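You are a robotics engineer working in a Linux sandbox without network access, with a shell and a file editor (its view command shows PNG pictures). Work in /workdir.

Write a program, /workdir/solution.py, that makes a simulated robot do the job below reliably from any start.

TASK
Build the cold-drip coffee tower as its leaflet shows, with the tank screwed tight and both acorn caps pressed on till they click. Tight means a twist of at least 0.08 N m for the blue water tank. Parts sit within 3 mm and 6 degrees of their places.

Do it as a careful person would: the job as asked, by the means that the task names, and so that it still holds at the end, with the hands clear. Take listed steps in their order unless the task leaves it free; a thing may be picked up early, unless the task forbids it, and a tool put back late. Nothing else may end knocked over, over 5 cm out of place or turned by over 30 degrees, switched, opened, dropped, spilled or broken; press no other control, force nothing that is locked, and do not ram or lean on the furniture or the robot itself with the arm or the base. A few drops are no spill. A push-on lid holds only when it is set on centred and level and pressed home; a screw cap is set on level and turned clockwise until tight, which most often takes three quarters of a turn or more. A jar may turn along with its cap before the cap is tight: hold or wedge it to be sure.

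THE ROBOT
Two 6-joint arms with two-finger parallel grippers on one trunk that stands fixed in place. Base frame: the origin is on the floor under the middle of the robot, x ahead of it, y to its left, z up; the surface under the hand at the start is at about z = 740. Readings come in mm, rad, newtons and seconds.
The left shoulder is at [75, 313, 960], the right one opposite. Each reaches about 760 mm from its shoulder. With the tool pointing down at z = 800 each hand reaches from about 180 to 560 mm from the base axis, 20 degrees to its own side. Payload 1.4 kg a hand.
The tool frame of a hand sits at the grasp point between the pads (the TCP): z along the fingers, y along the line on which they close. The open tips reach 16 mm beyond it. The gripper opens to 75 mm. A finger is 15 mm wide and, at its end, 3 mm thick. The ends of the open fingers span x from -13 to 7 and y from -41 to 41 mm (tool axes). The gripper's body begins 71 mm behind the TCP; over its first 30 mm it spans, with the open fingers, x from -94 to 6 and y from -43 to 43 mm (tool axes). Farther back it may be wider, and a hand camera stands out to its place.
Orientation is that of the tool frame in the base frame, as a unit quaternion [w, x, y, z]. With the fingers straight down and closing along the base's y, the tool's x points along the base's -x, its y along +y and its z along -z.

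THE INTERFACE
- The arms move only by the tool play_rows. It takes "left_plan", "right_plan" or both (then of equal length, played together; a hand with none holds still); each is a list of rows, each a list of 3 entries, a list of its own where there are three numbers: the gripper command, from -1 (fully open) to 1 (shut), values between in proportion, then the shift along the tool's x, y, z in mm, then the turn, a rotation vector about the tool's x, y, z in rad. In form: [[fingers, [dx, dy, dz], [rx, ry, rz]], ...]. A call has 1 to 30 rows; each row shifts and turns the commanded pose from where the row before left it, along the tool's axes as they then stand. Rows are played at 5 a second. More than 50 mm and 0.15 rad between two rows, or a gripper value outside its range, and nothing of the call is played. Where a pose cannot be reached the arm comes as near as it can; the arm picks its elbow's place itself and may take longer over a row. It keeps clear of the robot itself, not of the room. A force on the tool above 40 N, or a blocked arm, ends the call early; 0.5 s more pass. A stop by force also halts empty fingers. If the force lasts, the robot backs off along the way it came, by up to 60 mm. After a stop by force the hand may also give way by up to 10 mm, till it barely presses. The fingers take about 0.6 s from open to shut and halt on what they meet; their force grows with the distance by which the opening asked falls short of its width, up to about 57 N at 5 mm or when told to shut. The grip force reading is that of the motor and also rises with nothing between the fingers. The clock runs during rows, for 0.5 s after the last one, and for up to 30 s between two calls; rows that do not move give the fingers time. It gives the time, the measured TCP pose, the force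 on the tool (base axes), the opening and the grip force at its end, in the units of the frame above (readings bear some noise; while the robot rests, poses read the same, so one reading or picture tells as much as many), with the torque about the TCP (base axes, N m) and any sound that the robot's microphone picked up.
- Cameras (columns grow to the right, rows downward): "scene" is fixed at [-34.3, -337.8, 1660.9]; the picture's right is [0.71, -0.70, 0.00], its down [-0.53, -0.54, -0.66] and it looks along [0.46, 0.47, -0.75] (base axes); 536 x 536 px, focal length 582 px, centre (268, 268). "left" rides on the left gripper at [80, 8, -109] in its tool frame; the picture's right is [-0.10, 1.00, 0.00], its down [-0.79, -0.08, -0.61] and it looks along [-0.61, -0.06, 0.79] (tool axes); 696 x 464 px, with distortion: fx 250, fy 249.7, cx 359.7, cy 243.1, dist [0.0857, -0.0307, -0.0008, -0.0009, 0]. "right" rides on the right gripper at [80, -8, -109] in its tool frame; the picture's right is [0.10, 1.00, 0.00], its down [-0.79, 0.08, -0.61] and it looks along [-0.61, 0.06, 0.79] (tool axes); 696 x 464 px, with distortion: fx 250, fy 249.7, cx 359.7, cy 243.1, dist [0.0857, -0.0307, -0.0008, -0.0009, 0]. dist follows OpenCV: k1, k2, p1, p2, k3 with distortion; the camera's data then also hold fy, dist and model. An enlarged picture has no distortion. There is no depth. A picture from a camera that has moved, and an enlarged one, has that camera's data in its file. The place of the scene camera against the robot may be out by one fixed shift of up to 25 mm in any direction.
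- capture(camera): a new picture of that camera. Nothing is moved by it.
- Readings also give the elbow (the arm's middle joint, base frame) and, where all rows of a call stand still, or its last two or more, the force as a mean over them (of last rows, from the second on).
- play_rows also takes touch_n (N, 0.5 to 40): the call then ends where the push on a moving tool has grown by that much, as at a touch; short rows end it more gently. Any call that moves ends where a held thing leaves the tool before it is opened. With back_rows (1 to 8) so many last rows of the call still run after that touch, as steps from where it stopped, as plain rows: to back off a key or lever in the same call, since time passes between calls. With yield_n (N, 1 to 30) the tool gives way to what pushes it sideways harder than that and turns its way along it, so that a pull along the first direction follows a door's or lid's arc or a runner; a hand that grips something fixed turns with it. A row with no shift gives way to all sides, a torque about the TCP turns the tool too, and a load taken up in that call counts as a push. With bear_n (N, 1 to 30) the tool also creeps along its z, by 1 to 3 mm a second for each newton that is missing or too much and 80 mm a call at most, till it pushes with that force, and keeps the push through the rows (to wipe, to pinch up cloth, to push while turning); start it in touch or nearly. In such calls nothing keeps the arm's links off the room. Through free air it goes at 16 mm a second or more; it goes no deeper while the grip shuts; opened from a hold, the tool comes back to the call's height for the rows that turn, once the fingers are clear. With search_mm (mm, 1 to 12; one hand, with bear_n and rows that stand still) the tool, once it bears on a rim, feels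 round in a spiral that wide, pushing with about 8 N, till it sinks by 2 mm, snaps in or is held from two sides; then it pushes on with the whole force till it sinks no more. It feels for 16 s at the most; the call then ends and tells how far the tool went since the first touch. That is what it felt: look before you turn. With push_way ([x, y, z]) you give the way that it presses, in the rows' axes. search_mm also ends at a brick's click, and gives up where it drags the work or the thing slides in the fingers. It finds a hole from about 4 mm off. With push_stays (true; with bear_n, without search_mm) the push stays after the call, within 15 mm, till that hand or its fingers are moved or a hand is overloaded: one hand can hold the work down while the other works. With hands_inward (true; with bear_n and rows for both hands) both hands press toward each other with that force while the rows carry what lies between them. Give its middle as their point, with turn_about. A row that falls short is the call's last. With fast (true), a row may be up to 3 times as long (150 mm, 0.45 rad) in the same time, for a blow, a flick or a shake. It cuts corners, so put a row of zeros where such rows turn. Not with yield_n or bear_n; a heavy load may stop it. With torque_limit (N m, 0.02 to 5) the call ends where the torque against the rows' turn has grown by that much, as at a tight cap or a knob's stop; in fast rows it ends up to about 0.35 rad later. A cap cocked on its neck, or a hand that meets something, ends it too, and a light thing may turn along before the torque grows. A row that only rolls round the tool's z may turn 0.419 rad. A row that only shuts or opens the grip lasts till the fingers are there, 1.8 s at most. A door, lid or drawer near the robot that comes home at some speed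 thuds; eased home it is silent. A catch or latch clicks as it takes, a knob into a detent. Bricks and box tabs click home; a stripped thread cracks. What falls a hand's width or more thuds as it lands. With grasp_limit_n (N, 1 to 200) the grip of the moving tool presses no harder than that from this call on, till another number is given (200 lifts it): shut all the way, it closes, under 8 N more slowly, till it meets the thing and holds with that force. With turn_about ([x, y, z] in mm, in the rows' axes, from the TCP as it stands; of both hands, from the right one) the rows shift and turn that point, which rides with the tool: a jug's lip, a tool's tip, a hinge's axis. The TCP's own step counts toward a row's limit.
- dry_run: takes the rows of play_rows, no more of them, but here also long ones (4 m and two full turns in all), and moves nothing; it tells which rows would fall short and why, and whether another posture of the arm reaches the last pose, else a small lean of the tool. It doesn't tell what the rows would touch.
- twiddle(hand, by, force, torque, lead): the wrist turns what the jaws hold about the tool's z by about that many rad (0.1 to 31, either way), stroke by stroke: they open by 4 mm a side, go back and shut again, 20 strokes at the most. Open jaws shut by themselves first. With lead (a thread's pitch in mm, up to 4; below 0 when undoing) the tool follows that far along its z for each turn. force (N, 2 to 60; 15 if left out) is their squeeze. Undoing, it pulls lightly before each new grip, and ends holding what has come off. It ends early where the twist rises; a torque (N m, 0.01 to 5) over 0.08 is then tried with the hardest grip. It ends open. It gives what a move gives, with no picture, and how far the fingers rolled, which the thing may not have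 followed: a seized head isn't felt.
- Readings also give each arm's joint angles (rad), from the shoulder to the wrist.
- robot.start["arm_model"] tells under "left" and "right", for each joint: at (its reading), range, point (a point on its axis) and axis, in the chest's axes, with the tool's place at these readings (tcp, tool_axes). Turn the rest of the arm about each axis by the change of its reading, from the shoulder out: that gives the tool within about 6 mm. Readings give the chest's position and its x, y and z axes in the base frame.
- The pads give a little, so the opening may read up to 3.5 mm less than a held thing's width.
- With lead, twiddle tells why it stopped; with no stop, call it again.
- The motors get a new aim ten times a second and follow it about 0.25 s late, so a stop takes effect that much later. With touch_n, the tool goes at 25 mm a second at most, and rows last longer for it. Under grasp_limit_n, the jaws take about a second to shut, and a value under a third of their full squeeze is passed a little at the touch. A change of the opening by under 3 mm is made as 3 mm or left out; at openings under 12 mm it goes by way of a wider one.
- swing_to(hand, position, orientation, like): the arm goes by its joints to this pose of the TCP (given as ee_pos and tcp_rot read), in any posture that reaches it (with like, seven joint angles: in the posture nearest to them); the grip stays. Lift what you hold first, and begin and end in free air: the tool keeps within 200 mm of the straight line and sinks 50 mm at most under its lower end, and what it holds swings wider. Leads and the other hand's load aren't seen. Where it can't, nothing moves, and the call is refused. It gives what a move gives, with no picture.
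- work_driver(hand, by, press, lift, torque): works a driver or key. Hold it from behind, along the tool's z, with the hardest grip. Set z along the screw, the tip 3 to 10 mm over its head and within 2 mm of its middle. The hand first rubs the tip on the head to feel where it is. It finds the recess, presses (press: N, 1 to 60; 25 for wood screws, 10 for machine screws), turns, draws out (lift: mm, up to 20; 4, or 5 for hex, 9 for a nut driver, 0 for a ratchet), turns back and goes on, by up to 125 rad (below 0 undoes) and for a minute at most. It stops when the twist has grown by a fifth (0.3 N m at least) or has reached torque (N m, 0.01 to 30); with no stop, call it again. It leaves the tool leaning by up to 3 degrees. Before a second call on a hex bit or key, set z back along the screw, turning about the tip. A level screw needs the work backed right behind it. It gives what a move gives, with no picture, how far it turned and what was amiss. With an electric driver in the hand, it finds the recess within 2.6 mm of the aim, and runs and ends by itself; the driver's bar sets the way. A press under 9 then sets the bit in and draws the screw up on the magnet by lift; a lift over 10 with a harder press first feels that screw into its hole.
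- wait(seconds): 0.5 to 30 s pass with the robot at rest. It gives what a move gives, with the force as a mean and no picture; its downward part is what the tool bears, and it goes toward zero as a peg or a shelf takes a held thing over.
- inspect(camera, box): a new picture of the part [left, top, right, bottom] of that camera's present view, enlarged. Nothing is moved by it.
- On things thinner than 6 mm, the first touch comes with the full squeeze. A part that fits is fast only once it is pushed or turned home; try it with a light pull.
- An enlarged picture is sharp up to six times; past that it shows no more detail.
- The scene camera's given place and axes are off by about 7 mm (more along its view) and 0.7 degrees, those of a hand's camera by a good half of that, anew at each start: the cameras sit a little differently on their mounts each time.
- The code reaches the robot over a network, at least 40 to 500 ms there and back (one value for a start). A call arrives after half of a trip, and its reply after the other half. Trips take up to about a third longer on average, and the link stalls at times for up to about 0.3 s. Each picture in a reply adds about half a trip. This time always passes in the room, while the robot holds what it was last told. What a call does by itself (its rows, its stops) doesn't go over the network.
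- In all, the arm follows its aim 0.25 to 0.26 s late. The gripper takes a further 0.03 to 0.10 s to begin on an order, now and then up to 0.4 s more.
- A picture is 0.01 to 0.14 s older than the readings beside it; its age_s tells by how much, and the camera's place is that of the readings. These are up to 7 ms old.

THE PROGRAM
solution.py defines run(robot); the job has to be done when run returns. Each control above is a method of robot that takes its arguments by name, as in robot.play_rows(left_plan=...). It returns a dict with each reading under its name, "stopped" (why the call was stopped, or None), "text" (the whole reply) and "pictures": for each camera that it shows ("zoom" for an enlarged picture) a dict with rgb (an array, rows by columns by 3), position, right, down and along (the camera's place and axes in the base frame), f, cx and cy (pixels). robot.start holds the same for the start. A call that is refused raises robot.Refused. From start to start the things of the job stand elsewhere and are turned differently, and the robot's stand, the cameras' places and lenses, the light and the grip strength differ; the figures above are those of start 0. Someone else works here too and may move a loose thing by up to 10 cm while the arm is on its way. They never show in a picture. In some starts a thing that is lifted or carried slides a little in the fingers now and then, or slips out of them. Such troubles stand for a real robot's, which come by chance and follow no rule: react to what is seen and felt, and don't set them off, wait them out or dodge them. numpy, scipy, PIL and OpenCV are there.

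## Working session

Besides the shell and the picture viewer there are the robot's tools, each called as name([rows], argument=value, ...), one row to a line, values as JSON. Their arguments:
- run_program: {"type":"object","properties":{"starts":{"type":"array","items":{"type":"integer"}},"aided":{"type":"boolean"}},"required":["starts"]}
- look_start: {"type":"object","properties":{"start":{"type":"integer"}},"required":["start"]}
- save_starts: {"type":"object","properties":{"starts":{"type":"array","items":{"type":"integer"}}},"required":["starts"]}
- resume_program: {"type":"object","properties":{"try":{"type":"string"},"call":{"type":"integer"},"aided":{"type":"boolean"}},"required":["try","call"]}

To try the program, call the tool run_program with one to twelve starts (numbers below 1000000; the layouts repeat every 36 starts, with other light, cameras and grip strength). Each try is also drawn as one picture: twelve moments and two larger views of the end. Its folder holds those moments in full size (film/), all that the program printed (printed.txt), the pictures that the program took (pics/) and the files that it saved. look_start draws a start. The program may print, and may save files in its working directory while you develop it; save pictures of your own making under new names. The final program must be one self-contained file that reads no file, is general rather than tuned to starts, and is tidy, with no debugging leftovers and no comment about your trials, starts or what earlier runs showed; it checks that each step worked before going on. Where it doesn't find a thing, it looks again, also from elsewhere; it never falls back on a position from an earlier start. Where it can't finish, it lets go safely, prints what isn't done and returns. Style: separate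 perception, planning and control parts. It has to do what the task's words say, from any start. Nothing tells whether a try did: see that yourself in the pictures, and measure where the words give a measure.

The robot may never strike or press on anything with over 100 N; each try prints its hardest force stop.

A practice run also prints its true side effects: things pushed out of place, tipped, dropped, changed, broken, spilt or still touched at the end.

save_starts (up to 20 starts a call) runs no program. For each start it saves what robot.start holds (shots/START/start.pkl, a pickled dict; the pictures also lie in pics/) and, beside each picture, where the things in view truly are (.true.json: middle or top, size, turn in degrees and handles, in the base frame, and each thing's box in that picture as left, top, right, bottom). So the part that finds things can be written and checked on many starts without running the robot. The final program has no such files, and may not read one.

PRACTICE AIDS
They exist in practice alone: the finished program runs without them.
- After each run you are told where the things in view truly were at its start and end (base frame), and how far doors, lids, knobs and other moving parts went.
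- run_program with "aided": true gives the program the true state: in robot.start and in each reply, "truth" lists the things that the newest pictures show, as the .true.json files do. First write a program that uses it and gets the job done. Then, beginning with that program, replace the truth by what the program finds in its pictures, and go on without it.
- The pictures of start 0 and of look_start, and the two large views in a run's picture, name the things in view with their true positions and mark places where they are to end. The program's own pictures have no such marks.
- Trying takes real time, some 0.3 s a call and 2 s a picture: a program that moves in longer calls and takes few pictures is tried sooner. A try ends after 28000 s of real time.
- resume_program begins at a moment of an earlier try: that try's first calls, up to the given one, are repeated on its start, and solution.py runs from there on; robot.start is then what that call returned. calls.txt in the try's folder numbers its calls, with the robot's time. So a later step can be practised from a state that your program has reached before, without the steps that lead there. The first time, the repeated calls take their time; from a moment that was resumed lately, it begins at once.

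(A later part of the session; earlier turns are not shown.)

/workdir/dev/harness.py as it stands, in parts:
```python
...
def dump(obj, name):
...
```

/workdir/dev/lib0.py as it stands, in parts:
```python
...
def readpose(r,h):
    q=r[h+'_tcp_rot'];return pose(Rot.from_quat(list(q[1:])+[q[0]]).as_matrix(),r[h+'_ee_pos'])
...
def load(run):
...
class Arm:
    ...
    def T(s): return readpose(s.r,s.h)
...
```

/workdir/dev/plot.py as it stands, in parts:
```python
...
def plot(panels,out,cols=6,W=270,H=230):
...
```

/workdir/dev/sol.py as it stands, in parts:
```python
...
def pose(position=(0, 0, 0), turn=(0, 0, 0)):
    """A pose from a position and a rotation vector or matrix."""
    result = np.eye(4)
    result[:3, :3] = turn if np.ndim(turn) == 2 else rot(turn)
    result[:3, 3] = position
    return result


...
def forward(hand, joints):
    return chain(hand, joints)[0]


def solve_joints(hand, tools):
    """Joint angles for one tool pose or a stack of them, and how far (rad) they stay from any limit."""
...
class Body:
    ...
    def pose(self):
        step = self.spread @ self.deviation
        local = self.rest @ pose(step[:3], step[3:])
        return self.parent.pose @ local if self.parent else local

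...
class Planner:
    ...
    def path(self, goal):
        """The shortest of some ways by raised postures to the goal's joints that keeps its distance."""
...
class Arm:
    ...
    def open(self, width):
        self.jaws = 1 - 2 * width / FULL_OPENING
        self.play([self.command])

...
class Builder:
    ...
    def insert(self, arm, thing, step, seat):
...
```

```bash
cd /workdir && cat dev/harness.py dev/t1.py dev/mock.py dev/lib0.py dev/ed.py dev/brief.py dev/tails.sh build.py mont.py; ls runs tmp
```

```text
# appended to the program in development
import sys, os, pickle, time, traceback
sys.path.insert(0, '/workdir/dev')
import lib0
cv2.setNumThreads(1)
np.set_printoptions(precision=1, suppress=True, linewidth=220)
DEV = dict(n=0, calls=0, t=0.0)
class Rec(lib0.Rec):
    def _put(s, name, kw, r):
        DEV['calls'] += name != 'start'; DEV['t'] = r.get('time_s', DEV['t'])
        if r.get('truth'): DEV['truth'] = r['truth']
        extra = [l for l in r.get('text', '').split('\n') if l and not l.startswith(('left', 'right', 'chest', 'time'))]
        if name not in ('inspect', 'start', 'capture') and (extra or r.get('stopped')): print('   TEXT', DEV['calls'], r.get('stopped'), extra)
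        super()._put(name, kw, r)
def overlay(view, outlines):
    im = np.ascontiguousarray(view.image[..., ::-1])
    for o in outlines:
        if o.view is view:
            for a, k in zip(o.project()[0], o.matches()):
                if np.all(np.abs(a) < 5000): cv2.circle(im, (int(a[0]*16), int(a[1]*16)), 14, (0,255,0) if k else (0,0,255), -1, cv2.LINE_AA, 4)
    return im[::-1, ::-1]
def six(T): return np.r_[T[:3, 3], rotvec(T) / DEG]
def dump(obj, name):
    import types
    mod = sys.modules.setdefault('sol', types.ModuleType('sol'))
    for k, v in list(globals().items()):
        if isinstance(v, type) and v.__module__ in (__name__, 'sol'): v.__module__ = 'sol'; setattr(mod, k, v)
    class P(pickle.Pickler):
        def persistent_id(s, o):
            if isinstance(o, (Lathe, Plate)): return next((k for k, v in SHAPES.items() if v is o), None)
    with open(name, 'wb') as f: P(f).dump(obj)
def undump(name):
    class U(pickle.Unpickler):
        def persistent_load(s, k): return SHAPES[k]
        def find_class(s, m, n): return globals()[n] if m == 'sol' else super().find_class(m, n)
    return U(open(name, 'rb')).load()
def wrap(cls, name):
    def deco(f):
        old = getattr(cls, name); setattr(cls, name, lambda *a, **k: f(old, *a, **k))
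    return deco
@wrap(Eyes, 'close_up')
def _(old, self, *a, **k):
    v = old(self, *a, **k); DEV.setdefault('views', []).append((v, DEV['calls'])); return v
@wrap(Eyes, 'look')
def _(old, self, hands, points, groups, *a, **k):
    DEV['n'] += 1; DEV['views'] = []; t = time.process_time(); thing = groups[-1][-1]; before = thing.pose
    dump((self.scene, hands, points, groups), 'L/%03d.pkl' % DEV['n'])
    fit = old(self, hands, points, groups, *a, **k)
    line = '  look %d c%d t%.0f cpu%.1f %s sup %.2f moved %s' % (DEV['n'], DEV['calls'], DEV['t'], time.process_time() - t, thing.name[:7], fit.support(thing), np.r_[thing.position - before[:3, 3], rotvec(thing.pose @ inverse(before)) / DEG])
    if len(groups) > 1:
        line += ' tower ' + ' '.join('%d' % (100 * fit.support(b)) for b in groups[0])
        if DEV.get('step'): line += ' off seat %s tilt %.1f' % (thing.position - self.scene.seat(*DEV['step'])[0][:3, 3], tilt_of(thing.pose) / DEG)
    line += ' hand ' + ' '.join('%.1f' % norm(h.deviation) for h in hands)
    print(line)
    cv2.imwrite('L/%03d.jpg' % DEV['n'], np.hstack([cv2.resize(overlay(v, fit.outlines), (696, 464)) for v, _ in DEV['views']]))
    pickle.dump([(c, v.nominal_focal, v.centre) for v, c in DEV['views']], open('L/%03d.views' % DEV['n'], 'wb'))
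    return fit
@wrap(Arm, 'steer')
def _(old, self, tool, point, *a, **k):
    c = DEV['calls']; r = old(self, tool, point, *a, **k)
    print('   steer', DEV['calls'] - c, r, apply(self.hand.pose, point) - apply(tool, point), 'rot', rotvec(self.hand.pose @ inverse(tool)) / DEG); return r
@wrap(Arm, 'call')
def _(old, self, *a, **k):
    self.robot.tag = dict(h=self.hand.name, before=self.command, where=[f.name for f in traceback.extract_stack()[-14:] if f.name not in ('_', '<lambda>')]); return old(self, *a, **k)
@wrap(Arm, 'shut')
def _(old, self, *a, **k):
    p = self.hand.pose; r = old(self, *a, **k); T = self.hand.pose
    print('   shut', self.hand.name, self.hand.opening, 'tilt %.0f head %.0f' % (np.arccos(-T[2,2]) / DEG, np.arctan2(T[1,2], T[0,2]) / DEG), 'hand moved', six(inverse(p) @ T)); return r
def begin(robot, state=None):
    sys.stdout = open('out.txt', 'w', buffering=1); os.makedirs('L', exist_ok=True)
    robot = Rec(robot); B = Builder(robot)
    if state:
        scene, arms = undump(state); B.hands = scene.hands; B.scene = B.eyes.scene = scene
        for n, arm in B.arms.items():
            arm.hand, arm.hands = B.hands[n], list(B.hands.values()); arm.command, arm.jaws, arm.in_step = arms[n]
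    return B
def checkpoint(B, name):
    dump((B.scene, {n: (a.command, a.jaws, a.in_step) for n, a in B.arms.items()}), 'L/state_%s.pkl' % name); print('CHECKPOINT', name, 'call', DEV['calls'], 't', DEV['t'], 'cpu %.0f' % time.process_time())
def fail():
    e = sys.exc_info()[1]; print('FAIL', repr(e), [(f.name, f.lineno) for f in traceback.extract_tb(e.__traceback__) if f.name not in ('_', '<lambda>')])
def run(robot):
    B = begin(robot)
    try:
        B.survey(); checkpoint(B, 'survey')
        for k, step in enumerate(STEPS):
            DEV['step'] = step; print('STEP', step); B.build(step); checkpoint(B, k)
    except Exception: fail(); checkpoint(B, 'end')
import sys; sys.path.insert(0,'/workdir/dev')
from data import *
import sol,traceback,glob
class U(pickle.Unpickler):
    def persistent_load(s,k): return SHAPES[k]
def undump(f): return U(open(f,'rb')).load()
START=pickle.load(open('/workdir/shots/0/start.pkl','rb'))
rng=np.random.default_rng(0)
class Fake:
    Refused=RuntimeError
    def __init__(s): s.start=START;s.T={h:lib0.readpose(START,h) for h in HANDS};s.w={h:75. for h in HANDS};s.t=0;s.worst=(99,)
    def reply(s):
        r=dict(stopped=None,text='a click')
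        for h,T in s.T.items(): r[h+'_ee_pos']=T[:3,3];r[h+'_tcp_rot']=np.roll(Rotation.from_matrix(T[:3,:3]).as_quat(),1);r[h+'_width']=s.w[h];r[h+'_moment']=[0,0,0];r[h+'_wrist_force']=[0,0,0]
        return r
    def wait(s,**k): return s.reply()
    def play_rows(s,**k):
        for h in HANDS:
            for g,d,w in k.get(h+'_plan',[]):
                assert norm(np.array(d))<=50 and norm(np.array(w))<=0.15,'row too long'
                s.T[h]=s.T[h]@pose(d,w);s.t+=0.2
                assert solve_joints(h,s.T[h])[1]>0,'unreachable row'
                H=s.B.hands[h];p=apply(H.at(solve_joints(h,s.T[h])[0]).pose,PINCH)
                near=[PARTS[t.name].width for t in s.B.scene.things if t.name==s.name and norm((t.position-p)[:2])<8 and -5<(p-t.position)[2]<t.shape.height+5]
                s.w[h]=max([(1-g)*37.5]+near+[PARTS[t.name].width for t in s.B.scene.held_by(H)])
        s.t+=0.7;return s.reply()
class FakeFit:
    def support(s,b): return 0.8
def look(self,hands,points,groups,*a,**k):
    t=groups[-1][-1]
    if isinstance(t.parent,Hand): t.deviation=rng.normal(0,0.1,6)
    return FakeFit()
Eyes.look=look;Arm.FRICTION_LAG=np.zeros(6);Arm.strain_for=lambda s,f,p:np.zeros(6)
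def desc(T): return '%.0f/%+.0f'%(np.degrees(np.arccos(-T[2,2])),np.degrees(np.arctan2(T[1,2],T[0,2])))
def play(S,label,verbose=True):
    R=Fake();B=R.B=Builder(R);B.scene=B.eyes.scene=S;B.hands=S.hands;S.begin_tower();log=[];t0=time.time()
    for t in S.things: t.shape=SHAPES[t.name]
    for n,a in B.arms.items(): a.hand,a.hands=S.hands[n],list(S.hands.values());a.hand.read(START)
    pick=B.pick;draw=B.draw_nearer
    B.pick=lambda arm,thing,tool:(log.append(thing.name[:3]+arm.hand.name[0].upper()+desc(tool)),pick(arm,thing,tool))
    B.draw_nearer=lambda *a:(log.append('DRAW'),draw(*a))
    sol.print=lambda *a,**k:None
    try:
        for step in STEPS: R.name=step[0];B.build(step)
        print(label,'ok %.0fs cpu %.0f'%(R.t,time.time()-t0),' '.join(l for l in log if verbose or l[3]!='L'))
    except Exception as e: print(label,'FAIL',step,repr(e),[f.name for f in traceback.extract_tb(e.__traceback__)][1:],' '.join(log[-3:]))
if __name__=='__main__':
    for s in sys.argv[1:]: play(pickle.load(open(f'tmp/scene{s}.pkl','rb')),s)
import numpy as np, pickle, time
from scipy.spatial.transform import Rotation as Rot
np.set_printoptions(precision=3,suppress=True,linewidth=200)
SIDE={'left':1,'right':-1}
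def rv(v): return Rot.from_rotvec(v).as_matrix()
def vr(R): return Rot.from_matrix(R).as_rotvec()
def pose(R,t):
    T=np.eye(4);T[:3,:3]=R;T[:3,3]=t;return T
def inv(T): return pose(T[:3,:3].T,-T[:3,:3].T@T[:3,3])
R0=np.array([[0,0,1.],[0,1,0],[-1,0,0]])
LO=np.array([-2.583,-1.535,0.035,-1.535,0.035,-2.059]);HI=np.array([3.019,2.059,3.054,1.535,3.106,2.059])
def fk(hand,q):
    s=SIDE[hand]
    a=q[1]+q[2];b=a+q[3]
    r=20+264*np.sin(q[1])+245*np.sin(a)-60*np.cos(a)+74.05*np.sin(b)
    z=264*np.cos(q[1])+245*np.cos(a)+60*np.sin(a)+74.05*np.cos(b)
    Y=rv([0,0,-s*q[0]])
    R=Y@rv([0,b-np.pi/2,0])@rv([0,0,s*(q[4]-np.pi/2)])@rv([-s*q[5],0,0])@R0
    return pose(R,np.array([60,300*s,960])+Y@[r,0,z]+R@[44,0,166.3])
def ik(hand,T):
    s=SIDE[hand];R=T[:3,:3]
    W=T[:3,3]-R@[44,0,166.3]-[60,300*s,960]
    yaw=np.arctan2(W[1],W[0])
    M=rv([0,0,-yaw])@R@R0.T
    p,y,x=Rot.from_matrix(M).as_euler('YZX')
    b=p+np.pi/2
    r=np.hypot(W[0],W[1])-20-74.05*np.sin(b);z=W[2]-74.05*np.cos(b)
    L=np.hypot(245,60);d=np.hypot(r,z)
    c=(d*d-264**2-L*L)/(2*264*L)
    if abs(c)>1: return None
    e=np.arccos(c)
    q2=np.arctan2(r,z)-np.arctan2(L*np.sin(e),264+L*c)
    q3=e+np.arctan2(60,245)
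    q=np.array([-s*yaw,q2,q3,b-q2-q3,np.pi/2+s*y,-s*x])
    if (q<LO).any() or (q>HI).any(): return None
    return q
def tool(p,tilt=0,az=0,roll=0):
    t,a,r=np.radians([tilt,az,roll])
    return pose(rv([0,0,a])@rv([0,-t,0])@np.diag([-1.,1,-1])@rv([0,0,r]),p)
def readpose(r,h):
    q=r[h+'_tcp_rot'];return pose(Rot.from_quat(list(q[1:])+[q[0]]).as_matrix(),r[h+'_ee_pos'])
def readq(r,h): return np.delete(r[h+'_joint angles'],2)
def campose(p): return pose(np.array([p['right'],p['down'],p['along']]).T,p['position'])
class Rec:
    def __init__(s,robot):
        s._r=robot;s.start=robot.start;s.Refused=robot.Refused;s.f=open('log.pkl','wb');s.tag=None
        s._put('start',{},robot.start)
    def _put(s,name,kw,r):
        r=dict(r);r['pictures']={c:{k:v for k,v in p.items() if k!='rgb'} for c,p in r.get('pictures',{}).items()}
        pickle.dump(dict(name=name,kw=kw,r=r,tag=s.tag),s.f);s.f.flush()
    def __getattr__(s,name):
        def f(**kw):
            r=getattr(s._r,name)(**kw);s._put(name,kw,r);return r
        return f
def load(run):
    import glob
    out=[]
    with open(run+'/log.pkl','rb') as f:
        while True:
            try: out.append(pickle.load(f))
            except EOFError: break
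    pics=[p for p in sorted(glob.glob(run+'/pics/*.png'),key=lambda p:int(p.split('/')[-1].split('_')[0])) if not p.split('/')[-1].startswith('000_')]
    i=0
    for e in out[1:]:
        for c,p in e['r']['pictures'].items():
            if i<len(pics): p['file']=pics[i]
            i+=1
    return out
class Arm:
    def __init__(s,robot,h):
        s.robot=robot;s.h=h;s.r=robot.start;s.cmd=readpose(s.r,h);s.g=-1
    def rows(s,Ts):
        out=[];c=s.cmd
        for T in Ts:
            D=inv(c)@T;out.append([s.g,D[:3,3].tolist(),vr(D[:3,:3]).tolist()]);c=T
        return out
    def play(s,Ts,**kw):
        for i in range(0,len(Ts),30):
            rows=s.rows(Ts[i:i+30]);s.cmd=Ts[i:i+30][-1]
            s.robot.tag=dict(h=s.h,cmd=s.cmd)
            s.r=s.robot.play_rows(**{s.h+'_plan':rows},**kw)
            if s.r['stopped']: print('STOPPED',s.r['stopped']);break
        return s.r
    def jmove(s,T,hold=0):
        q0=ik(s.h,s.cmd);q1=ik(s.h,T)
        n=1
        while True:
            Ts=[fk(s.h,q0+(q1-q0)*k/n) for k in range(1,n+1)]
            if all(np.linalg.norm(r[1])<45 and np.linalg.norm(r[2])<0.14 for r in s.rows(Ts)): break
            n+=1
        return s.play(Ts+[T]*hold)
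    def line(s,T,step=40,hold=0,**kw):
        D=inv(s.cmd)@T;w=vr(D[:3,:3]);n=int(max(np.linalg.norm(D[:3,3])/step,np.linalg.norm(w)/0.14))+1
        return s.play([s.cmd@pose(rv(w*k/n),D[:3,3]*k/n) for k in range(1,n+1)]+[T]*hold,**kw)
    def grip(s,w,**kw):
        s.g=float(1-2*w/75);return s.play([s.cmd],**kw)
    @property
    def T(s): return readpose(s.r,s.h)
    @property
    def q(s): return readq(s.r,s.h)
def sub(f,a,b):
    import glob
    f=glob.glob('/workdir/src/'+f+'*')[0] if '/' not in f else f
    s=open(f).read();assert s.count(a)==1,(f,a,s.count(a));open(f,'w').write(s.replace(a,b))
def redef(f,head,new):
    """replace the def/class that starts with head (with its indentation)"""
    import glob,re
    f=glob.glob('/workdir/src/'+f+'*')[0] if '/' not in f else f
    L=open(f).read().split('\n');I=[i for i,l in enumerate(L) if l.startswith(head)];assert len(I)==1,(f,head,I)
    i=I[0];ind=len(head)-len(head.lstrip());j=i+1
    while j<len(L) and (not L[j].strip() or len(L[j])-len(L[j].lstrip())>ind): j+=1
    while not L[j-1].strip(): j-=1
    if not new:
        while j<len(L)-1 and not L[j].strip(): j+=1
    open(f,'w').write('\n'.join(L[:i]+(new.strip('\n').split('\n') if new else [])+L[j:]))
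import sys,re
on=False
for l in open(f'/workdir/runs/{sys.argv[1]}/out.txt'):
    if l.startswith('STEP'): on=len(sys.argv)<3 or any(k in l for k in sys.argv[2:])
    if on and not l.startswith('CHECK'):
        l=re.sub(r'cpu\S+ |(?<=tower )(0 )+| rot \[.*?\]| hand moved.*| t\d+','',l);l=re.sub(r'-?0\. ',' 0 ',l);print(re.sub(r' +',' ',l).replace('[ ','[').replace(' ]',']').rstrip())
#!/bin/bash
# usage: tails.sh run [lines]
for d in /workdir/runs/$1_start*; do echo "== $(basename $d)"; grep -E "TEXT" $d/out.txt | cut -c1-260 | head -${3:-8}; tac $d/out.txt | sed '/^STEP/q' | tac | tail -${2:-6} | cut -c1-300; done
import glob,sys
src=''.join(open(f).read() for f in sorted(glob.glob('/workdir/src/*.py')))
H=open('/workdir/dev/harness.py').read()
open('/workdir/dev/sol.py','w').write(src)
if len(sys.argv)>1:
    open('/workdir/solution.py','w').write(src+('' if sys.argv[1]=='final' else '\n\n'+H+open(sys.argv[1]).read()))
import sys
from PIL import Image
def mont(files, out, cols=3, scale=1.0):
    ims=[Image.open(f).convert('RGB') for f in files]
    ims=[i.resize((int(i.width*scale),int(i.height*scale)),Image.LANCZOS) for i in ims]
    w=max(i.width for i in ims);h=max(i.height for i in ims)
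    rows=(len(ims)+cols-1)//cols
    M=Image.new('RGB',(w*cols,h*rows))
    for k,i in enumerate(ims): M.paste(i,((k%cols)*w,(k//cols)*h))
    M.save(out)
if __name__=='__main__':
    mont(sys.argv[4:],sys.argv[1],int(sys.argv[2]),float(sys.argv[3]))
runs:
002_start0
003_start0
004_start0
004_start1
005_start1
006_start1
007_start1
008_start10
008_start11
008_start12
008_start13
008_start2
008_start3
008_start4
008_start5
008_start6
008_start7
008_start8
008_start9
009_start8
009_start9
010_start8
011_start1
011_start11
011_start8
011_start9
012_start2
012_start5
012_start8
012_start9

tmp:
a.txt
b.txt
det10.pkl
det11.pkl
det12.pkl
det13.pkl
det2.pkl
det3.pkl
det4.pkl
det5.pkl
det6.pkl
det7.pkl
det8.pkl
det9.pkl
leaf.png
m.png
m2.png
means.pkl
scene10.pkl
scene11.pkl
scene12.pkl
scene13.pkl
scene2.pkl
scene3.pkl
scene4.pkl
scene5.pkl
scene6.pkl
scene7.pkl
scene8.pkl
scene9.pkl
stitch.py
t.py
t2.py
```

```bash
cd /workdir && python3 dev/brief.py 012_start8 acorn valve | cut -c1-260; ls runs/012_start8 runs/012_start8/film; cat runs/012_start8/printed.txt | tail -30 | cut -c1-300
```

```text
STEP ('acorn cap', 1)
 look 83 c529 acorn c sup 0.89 moved [1.1 -1.1 -0.4 0 0 0] hand 0.9
 steer 2 True [0.5 0.7 0.3]
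 shut left 15.8 tilt 25 head -48
 look 84 c534 acorn c sup 0.81 moved [1.1 -0.9 -1.3 1. 1. 0] hand 0.0
 look 85 c538 acorn c sup 0.80 moved [-1. -0.5 1.1 -0.4 -1.1 0.1] tower 57 0 90 off seat [-3.7 0.6 31.2] tilt 1.5 hand 1.0 1.5
 steer 3 True [1.1 0.2 -1.6]
 look 86 c543 acorn c sup 0.77 moved [0.4 1.1 0 -0.1 -0.8 0.2] tower 48 0 91 off seat [1. 1.5 12.3] tilt 1.0 hand 0.9 1.5
 steer 3 True [0.1 0.2 0.3]
 look 87 c549 acorn c sup 0.79 moved [-0.1 -0.8 -0.5 0 0.6 -0.2] tower 35 0 87 off seat [-0.6 0.8 1.2] tilt 0.9 hand 0.9 1.4
 press 3 [-2.4 0.5 -0.8]
 press 6 [-2.9 0.6 -1.5]
 press 9 [-4.2 0.4 -2.2]
 press 12 [-3.9 0.1 -2.7]
 press 15 [-5.3 0.5 -3.3]
 TEXT 555 None ['heard: snap']
 press 18 [-5.3 0.5 -4.8]
 press 21 [-5.9 0.8 -5.5]
 press 24 [-7.5 0.8 -7.7]
 press 27 [-7.6 0.6 -11.2]
 press 30 [-7.8 0.7 -13.]
 press 33 [-8.1 0 -13.4]
 look 88 c565 acorn c sup 0.85 moved [-3.1 0.2 -0.3 0 0.3 0.6] tower 47 90 off seat [-0.4 0.3 -0.2] tilt 0.3 hand 1.4 1.4
STEP ('acorn cap', -1)
 look 89 c568 acorn c sup 0.89 moved [2. -1.4 -0.4 0 0 0] hand 1.0
 steer 2 True [0.7 0.9 0.2]
 shut left 15.8 tilt 35 head -13
 look 90 c573 acorn c sup 0.86 moved [1.4 0.2 -0.8 0 1.4 0.1] hand 0.0
 look 91 c577 acorn c sup 0.78 moved [-0.7 0.8 0.5 -0.6 -0.3 0.2] tower 23 0 78 0 78 0 52 94 67 off seat [-2.7 -0.1 24.2] tilt 0.4 hand 0.6 1.5
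 steer 7 True [-0.5 0.4 -2.]
 look 92 c586 acorn c sup 0.85 moved [-0.1 0.2 0.2 -0.2 -0.5 0] tower 65 0 78 62 72 28 53 91 61 off seat [-0.3 0.9 11.9] tilt 0.4 hand 0.8 1.4
 steer 3 True [-0.4 0.4 -0.6]
 look 93 c592 acorn c sup 0.79 moved [0.9 -0.3 0.4 -0.1 0.2 0.1] tower 69 37 72 34 73 40 83 89 48 off seat [0.6 0.4 1.4] tilt 1.6 hand 1.4 1.9
 press 3 [-0.1 0.6 -0.1]
 press 6 [-3.8 1.3 -1.4]
 press 9 [-4.9 1.7 -2.2]
 press 12 [-6.4 2.5 -2.6]
 press 15 [-7.3 3. -4.2]
 TEXT 598 None ['heard: snap']
 press 18 [-8.8 2.8 -5.5]
 press 21 [-9.1 3.6 -7.1]
 press 24 [-10.7 4.1 -10.8]
 press 27 [-11.3 4.3 -13.3]
 press 30 [-11.3 4.4 -13.9]
 press 33 [-11.4 4.6 -14.6]
 look 94 c608 acorn c sup 0.79 moved [-5.6 2.1 -0.3 -0.3 0.2 -0.6] tower 47 48 68 59 62 35 34 94 65 off seat [2.6 -2.6 -0.1] tilt 0.4 hand 0.6 1.8
STEP ('valve', 0)
 look 95 c611 valve sup 0.90 moved [1.2 -0.3 -0.2 0 0 0] hand 0.5
 steer 4 True [-0.5 0.4 -0.6]
 shut left 26.9 tilt 25 head -7
 look 96 c618 valve sup 0.68 moved [-0.1 0.3 -0.6 -0.1 0.3 0.1] hand 0.0
 look 97 c622 valve sup 0.56 moved [0.3 0.8 0.3 0.1 0 0.1] tower 71 0 54 48 80 89 28 92 80 38 off seat [-2.4 2.5 47.3] tilt 0.3 hand 1.0 1.2
 steer 2 True [-1. 1.1 -0.9]
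 look 98 c626 valve sup 0.58 moved [0.2 0.4 -0.3 0 0 0.1] tower 65 0 79 48 72 89 76 88 80 73 off seat [-0.7 1.5 34.3] tilt 0.3 hand 1.3 1.5
 steer 4 True [0.2 0.4 -1.3]
 look 99 c633 valve sup 0.49 moved [0.1 -1.8 -0.5 -0.3 0.1 -0.2] tower 31 0 27 25 24 12 32 42 13 16 off seat [10.9 -1.9 20.8] tilt 5.5 hand 0.5 1.5
 steer 3 True [-0.8 0.6 -0.4]
 look 100 c638 valve sup 0.55 moved [0 1.7 1. 0.1 0.3 0.3] tower 65 0 81 39 73 88 68 92 82 65 off seat [4. 0.6 36.9] tilt 0.6 hand 1.6 1.6
 steer 14 True [-0.1 -0.3 0.5]
 look 101 c655 valve sup 0.47 moved [-2. -0.4 -0.5 0.1 1. -0.2] tower 6 0 33 30 23 17 20 43 19 22 off seat [10.4 -1.7 20.7] tilt 5.0 hand 1.1 0.9
 steer 3 True [-0.5 1. -0.1]
 look 102 c660 valve sup 0.54 moved [0.8 -0.6 0.5 -0.2 0.2 0] tower 71 0 74 42 68 86 21 59 82 44 off seat [8.5 -2.4 37.1] tilt 0.3 hand 1.0 1.9
 steer 4 True [-0.3 0.3 -1.]
 look 103 c667 valve sup 0.58 moved [-3.1 -1.2 0.6 -0.1 1.3 -0.3] tower 14 0 16 28 27 25 26 39 13 16 off seat [6.4 -1.9 23.2] tilt 5.1 hand 1.8 1.0
FAIL Setback("the valve doesn't go in") [('run', 1753), ('build', 1660), ('insert', 1555)]
runs/012_start8:
L
calls.txt
film
film.png
log.pkl
out.txt
pics
printed.txt
solution.py

runs/012_start8/film:
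00_0s.png
01_37s.png
02_60s.png
03_129s.png
04_185s.png
05_234s.png
06_325s.png
07_403s.png
08_557s.png
09_767s.png
10_850s.png
11_967s.png
```

View /workdir/tmp/leaf.png

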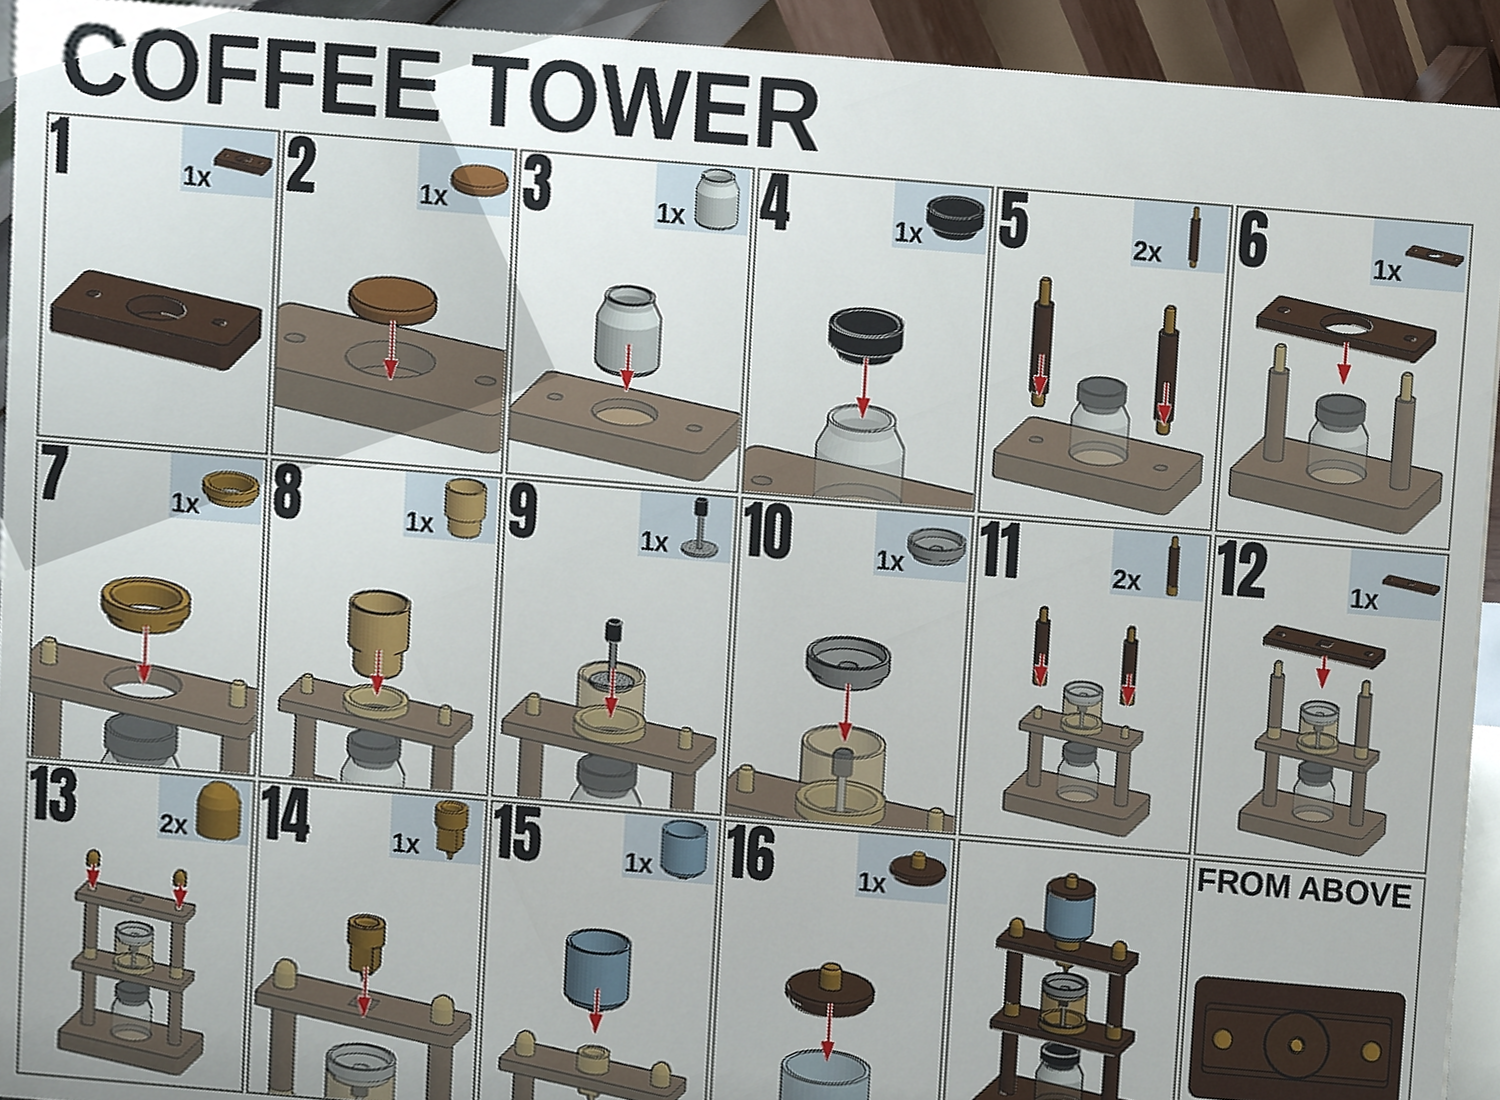

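```bash
cd /workdir && python3 mont.py tmp/m.png 1 0.9 runs/012_start8/L/097.jpg runs/012_start8/L/098.jpg runs/012_start8/L/099.jpg; cat dev/data.py; cat runs/012_start8/L/097.views | python3 -c "import pickle,sys;print(pickle.load(sys.stdin.buffer))"
```

```text
import sys,os; sys.path.insert(0,'/workdir/dev')
os.environ['OPENBLAS_NUM_THREADS']='1'
from sol import *
import lib0,pickle,time
cv2.setNumThreads(1)
def pic(p): return dict(p,rgb=cv2.imread(p['file'])[...,::-1])
def survey_data(run):
    L=lib0.load(run);hands={h:Hand(h,L[0]['r']) for h in HANDS};wide=[];near=[];truth={}
    for e in L:
        for t in e['r'].get('truth',[]) or []: truth[(t['name'],*t['centre'])]=t
        if 'left_ee_pos' in e['r']:
            for h in hands.values(): h.read(e['r'])
        if e['name']=='inspect' and len(near)<20:
            p=pic(e['r']['pictures']['zoom'])
            if e['kw']['box'][0]==0: wide.append(View(p,copy.copy(hands[e['kw']['camera']])))
            else: near.append(View(p,wide[-1].hand))
    return hands,wide,near,list(truth.values())
def calibrated(s):
    run=f'runs/008_start{s}';_,wide,near,truth=survey_data(run);hands,P,X=pickle.load(open(run+'/cal.pkl','rb'))
    for a,b,p in zip(wide,near,P): a.hand=b.hand=p
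    return hands,wide,near,truth,X
TRUE={'base':'tower base','carafe':'small carafe','funnel':'carafe funnel','collar':'brass collar','cup':'amber brew cup','filter':'stemmed filter','dish':'drip dish','valve':'drip valve','lid':'tank lid','tank':'blue water tank'}
def draw(view,outlines,scale=1,crop=None):
    im=np.ascontiguousarray(view.image[...,::-1]);o=np.zeros(2);P=[(a.project()[0],a.matches()) for a in outlines if a.view is view]
    if crop and P:
        u=np.vstack([p for p,_ in P]);c=(u.min(0)+u.max(0))/2;scale=crop/(np.ptp(u,axis=0).max()*1.2+8);o=crop/2-scale*c
        im=cv2.warpAffine(im,np.c_[np.eye(2)*scale,o],(crop,crop),flags=cv2.INTER_CUBIC)
    for p,m in P:
        for a,k in zip(p*scale+o,m): cv2.circle(im,(int(a[0]*16),int(a[1]*16)),14,(0,255,0) if k else (0,0,255),-1,cv2.LINE_AA,4)
    return im
[(621, 617.4, array([347.2, 360.6])), (622, 1370.6, array([426.3, 284.3]))]
```

View /workdir/tmp/m.png

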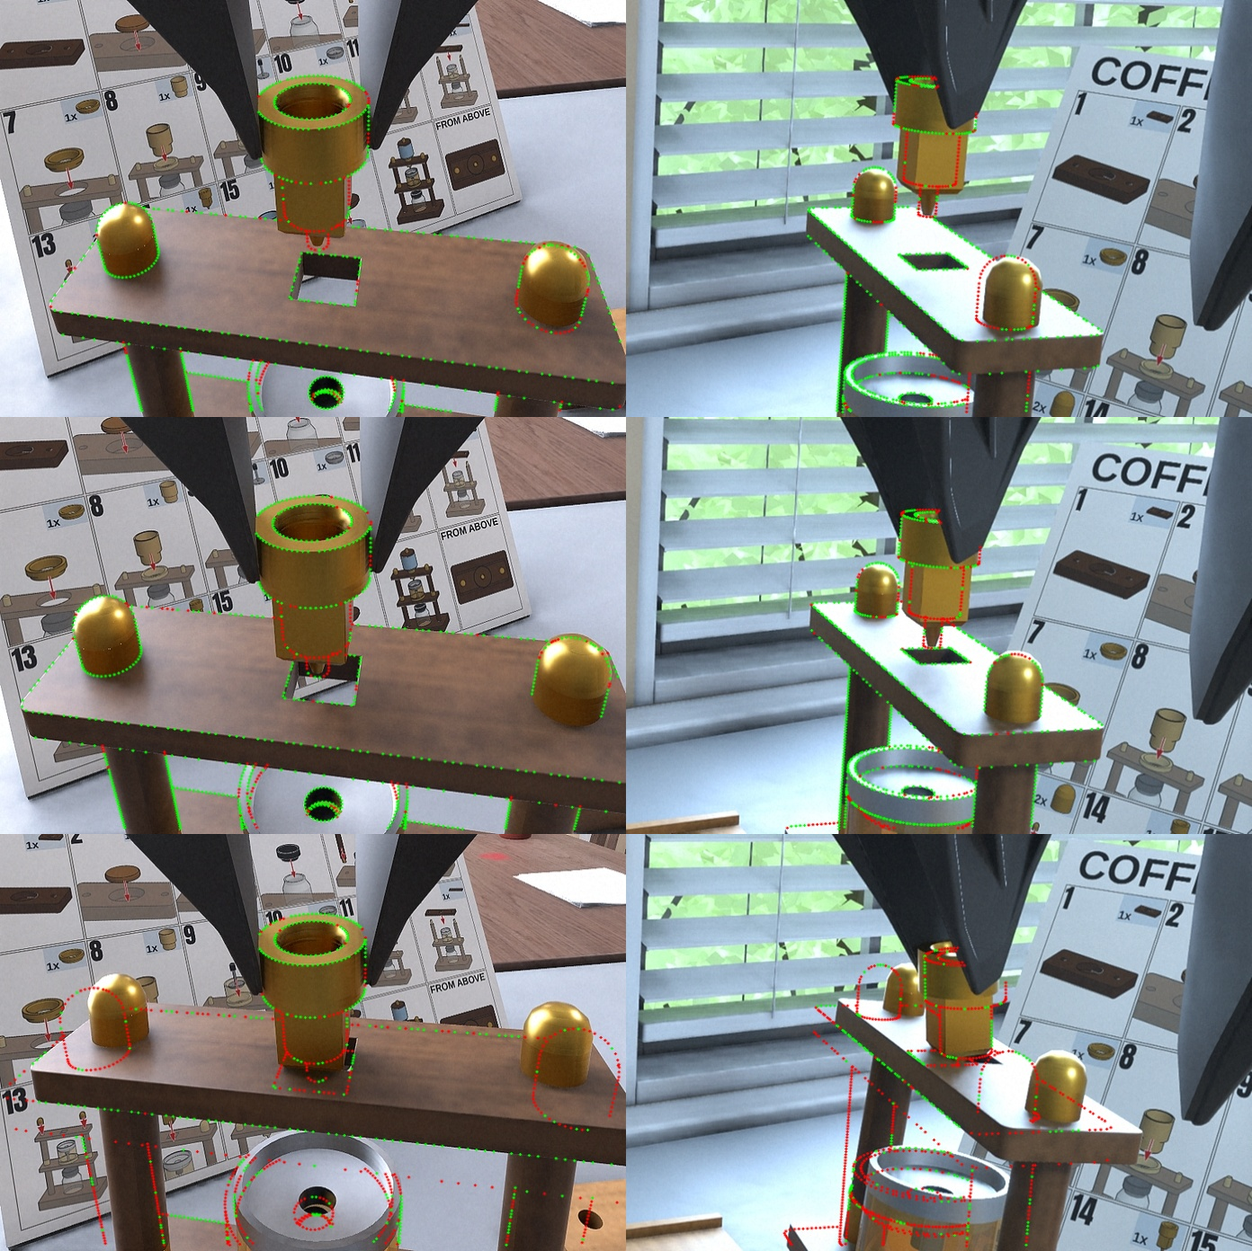

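```bash
cd /workdir && cat dev/plot.py && cat > tmp/t.py <<'E'
import sys; sys.path.insert(0,'/workdir/dev')
from data import *
rows=[]
for run in ['010_start8','011_start1','012_start8','012_start9','012_start5','012_start2']:
    L=lib0.load('runs/'+run);prev=L[0]['r']
    for n,e in enumerate(L[1:],1):
        r=e['r']
        if e['name']=='play_rows' and e['tag']:
            h=e['tag']['h'];T=forward(h,e['tag']['before'])
            C=[e['tag']['before']]
            for g,d,w in e['kw'][h+'_plan']: T=T@pose(d,w);C.append(solve_joints(h,T)[0])
            q0=solve_joints(h,lib0.readpose(prev,h))[0];q1=solve_joints(h,lib0.readpose(r,h))[0]
            rows.append(dict(run=run,n=n,h=h,C=np.array(C),q0=q0,q1=q1,where=e['tag'].get('where',[]),w=r[h+'_width'],t=r['time_s']))
        if 'left_ee_pos' in r: prev=r
pickle.dump(rows,open('tmp/moves.pkl','wb'));print(len(rows))
print(L[200]['r']['text'], L[200]['r']['left_ee_pos'], L[200]['r']['left_tcp_rot'])
E
python3 tmp/t.py
```

```text
import cv2, numpy as np
def plot(panels,out,cols=6,W=270,H=230):
    rows=(len(panels)+cols-1)//cols
    im=np.full((rows*H,cols*W,3),255,np.uint8)
    colors=[(255,0,0),(0,0,255),(0,160,0),(0,160,200),(200,0,200),(0,0,0)]
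    for k,(title,series) in enumerate(panels):
        x0,y0=(k%cols)*W,(k//cols)*H
        xs=np.concatenate([s[0] for s in series]);ys=np.concatenate([s[1] for s in series])
        f=lambda x,y:np.c_[x0+8+(np.array(x)-xs.min())/(np.ptp(xs)+1e-9)*(W-16),y0+H-8-(np.array(y)-ys.min())/(np.ptp(ys)+1e-9)*(H-28)].astype(np.int32)
        cv2.rectangle(im,(x0,y0),(x0+W,y0+H),(0,0,0))
        if ys.min()<0<ys.max(): cv2.polylines(im,[f([xs.min(),xs.max()],[0,0])],False,(200,200,200))
        for s,c in zip(series,colors*9):
            P=f(s[0],s[1])
            if len(s)<3: cv2.polylines(im,[P],False,c,1,cv2.LINE_AA)
            for p in P: cv2.circle(im,tuple(int(a) for a in p),2,c,-1)
        cv2.putText(im,f'{title} x{xs.min():.3g}..{xs.max():.3g} y{ys.min():.3g}..{ys.max():.3g}',(x0+3,y0+13),0,0.42,(0,0,0))
    cv2.imwrite(out,im)
1462
time_s: 253.5
left_ee_pos: [499.9, 120.5, 846.1]
left_tcp_rot: [0.456, 0.099, 0.883, -0.045]
left_wrist_force: [0.0, -0.7, 1.1]
left_moment: [-0.08, 0.16, 0.01]
left_width: 17.0
left_grip_force: 30.0
left_joint angles: [0.442, 0.426, 0.0, 2.169, -0.393, 1.759, 0.122]
left_elbow: [177.0, 244.9, 1200.1]
right_ee_pos: [493.6, -52.9, 873.2]
right_tcp_rot: [0.174, -0.686, 0.689, 0.153]
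right_wrist_force: [-3.9, -2.1, -0.2]
right_moment: [-0.05, 0.0, -0.05]
right_width: 75.0
right_grip_force: 0.1
right_joint angles: [0.459, 0.801, 0.0, 1.133, 0.96, 1.169, -1.058]
right_elbow: [248.0, -207.0, 1144.0]
left joints allow a turn about the tool's z of: [2.094, -1.92]
chest position: [-0.1, 0.0, 960.0]
chest axes: [[1.0, 0.0, 0.0], [0.0, 1.0, 0.0], [0.0, 0.0, 1.0]] [499.9, 120.5, 846.1] [0.456, 0.099, 0.883, -0.045]
```

```bash
cd /workdir && cat > tmp/t2.py <<'E'
import sys; sys.path.insert(0,'/workdir/dev')
from data import *
from plot import plot
R=pickle.load(open('tmp/moves.pkl','rb'))
P=[]
for run in ['012_start8','012_start9','012_start2','011_start1']:
    S=[r for r in R if r['run']==run and r['h']=='left' and len(r['C'])==2 and 'steer' in r['where']]
    B=[r for r in R if r['run']==run and r['h']=='left' and len(r['C'])>3 and 'steer' in r['where']]
    if not S: continue
    for j in range(6):
        x=np.array([r['C'][-1][j]-r['q0'][j] for r in S])*1e3;y=np.array([r['q1'][j]-r['q0'][j] for r in S])*1e3
        P.append((f'J{j+1}',[(np.clip(x,-25,25),np.clip(y,-12,12),0)]))
plot(P,'tmp/m.png',6,300,260)
E
python3 tmp/t2.py
```

```text
(no output)
```

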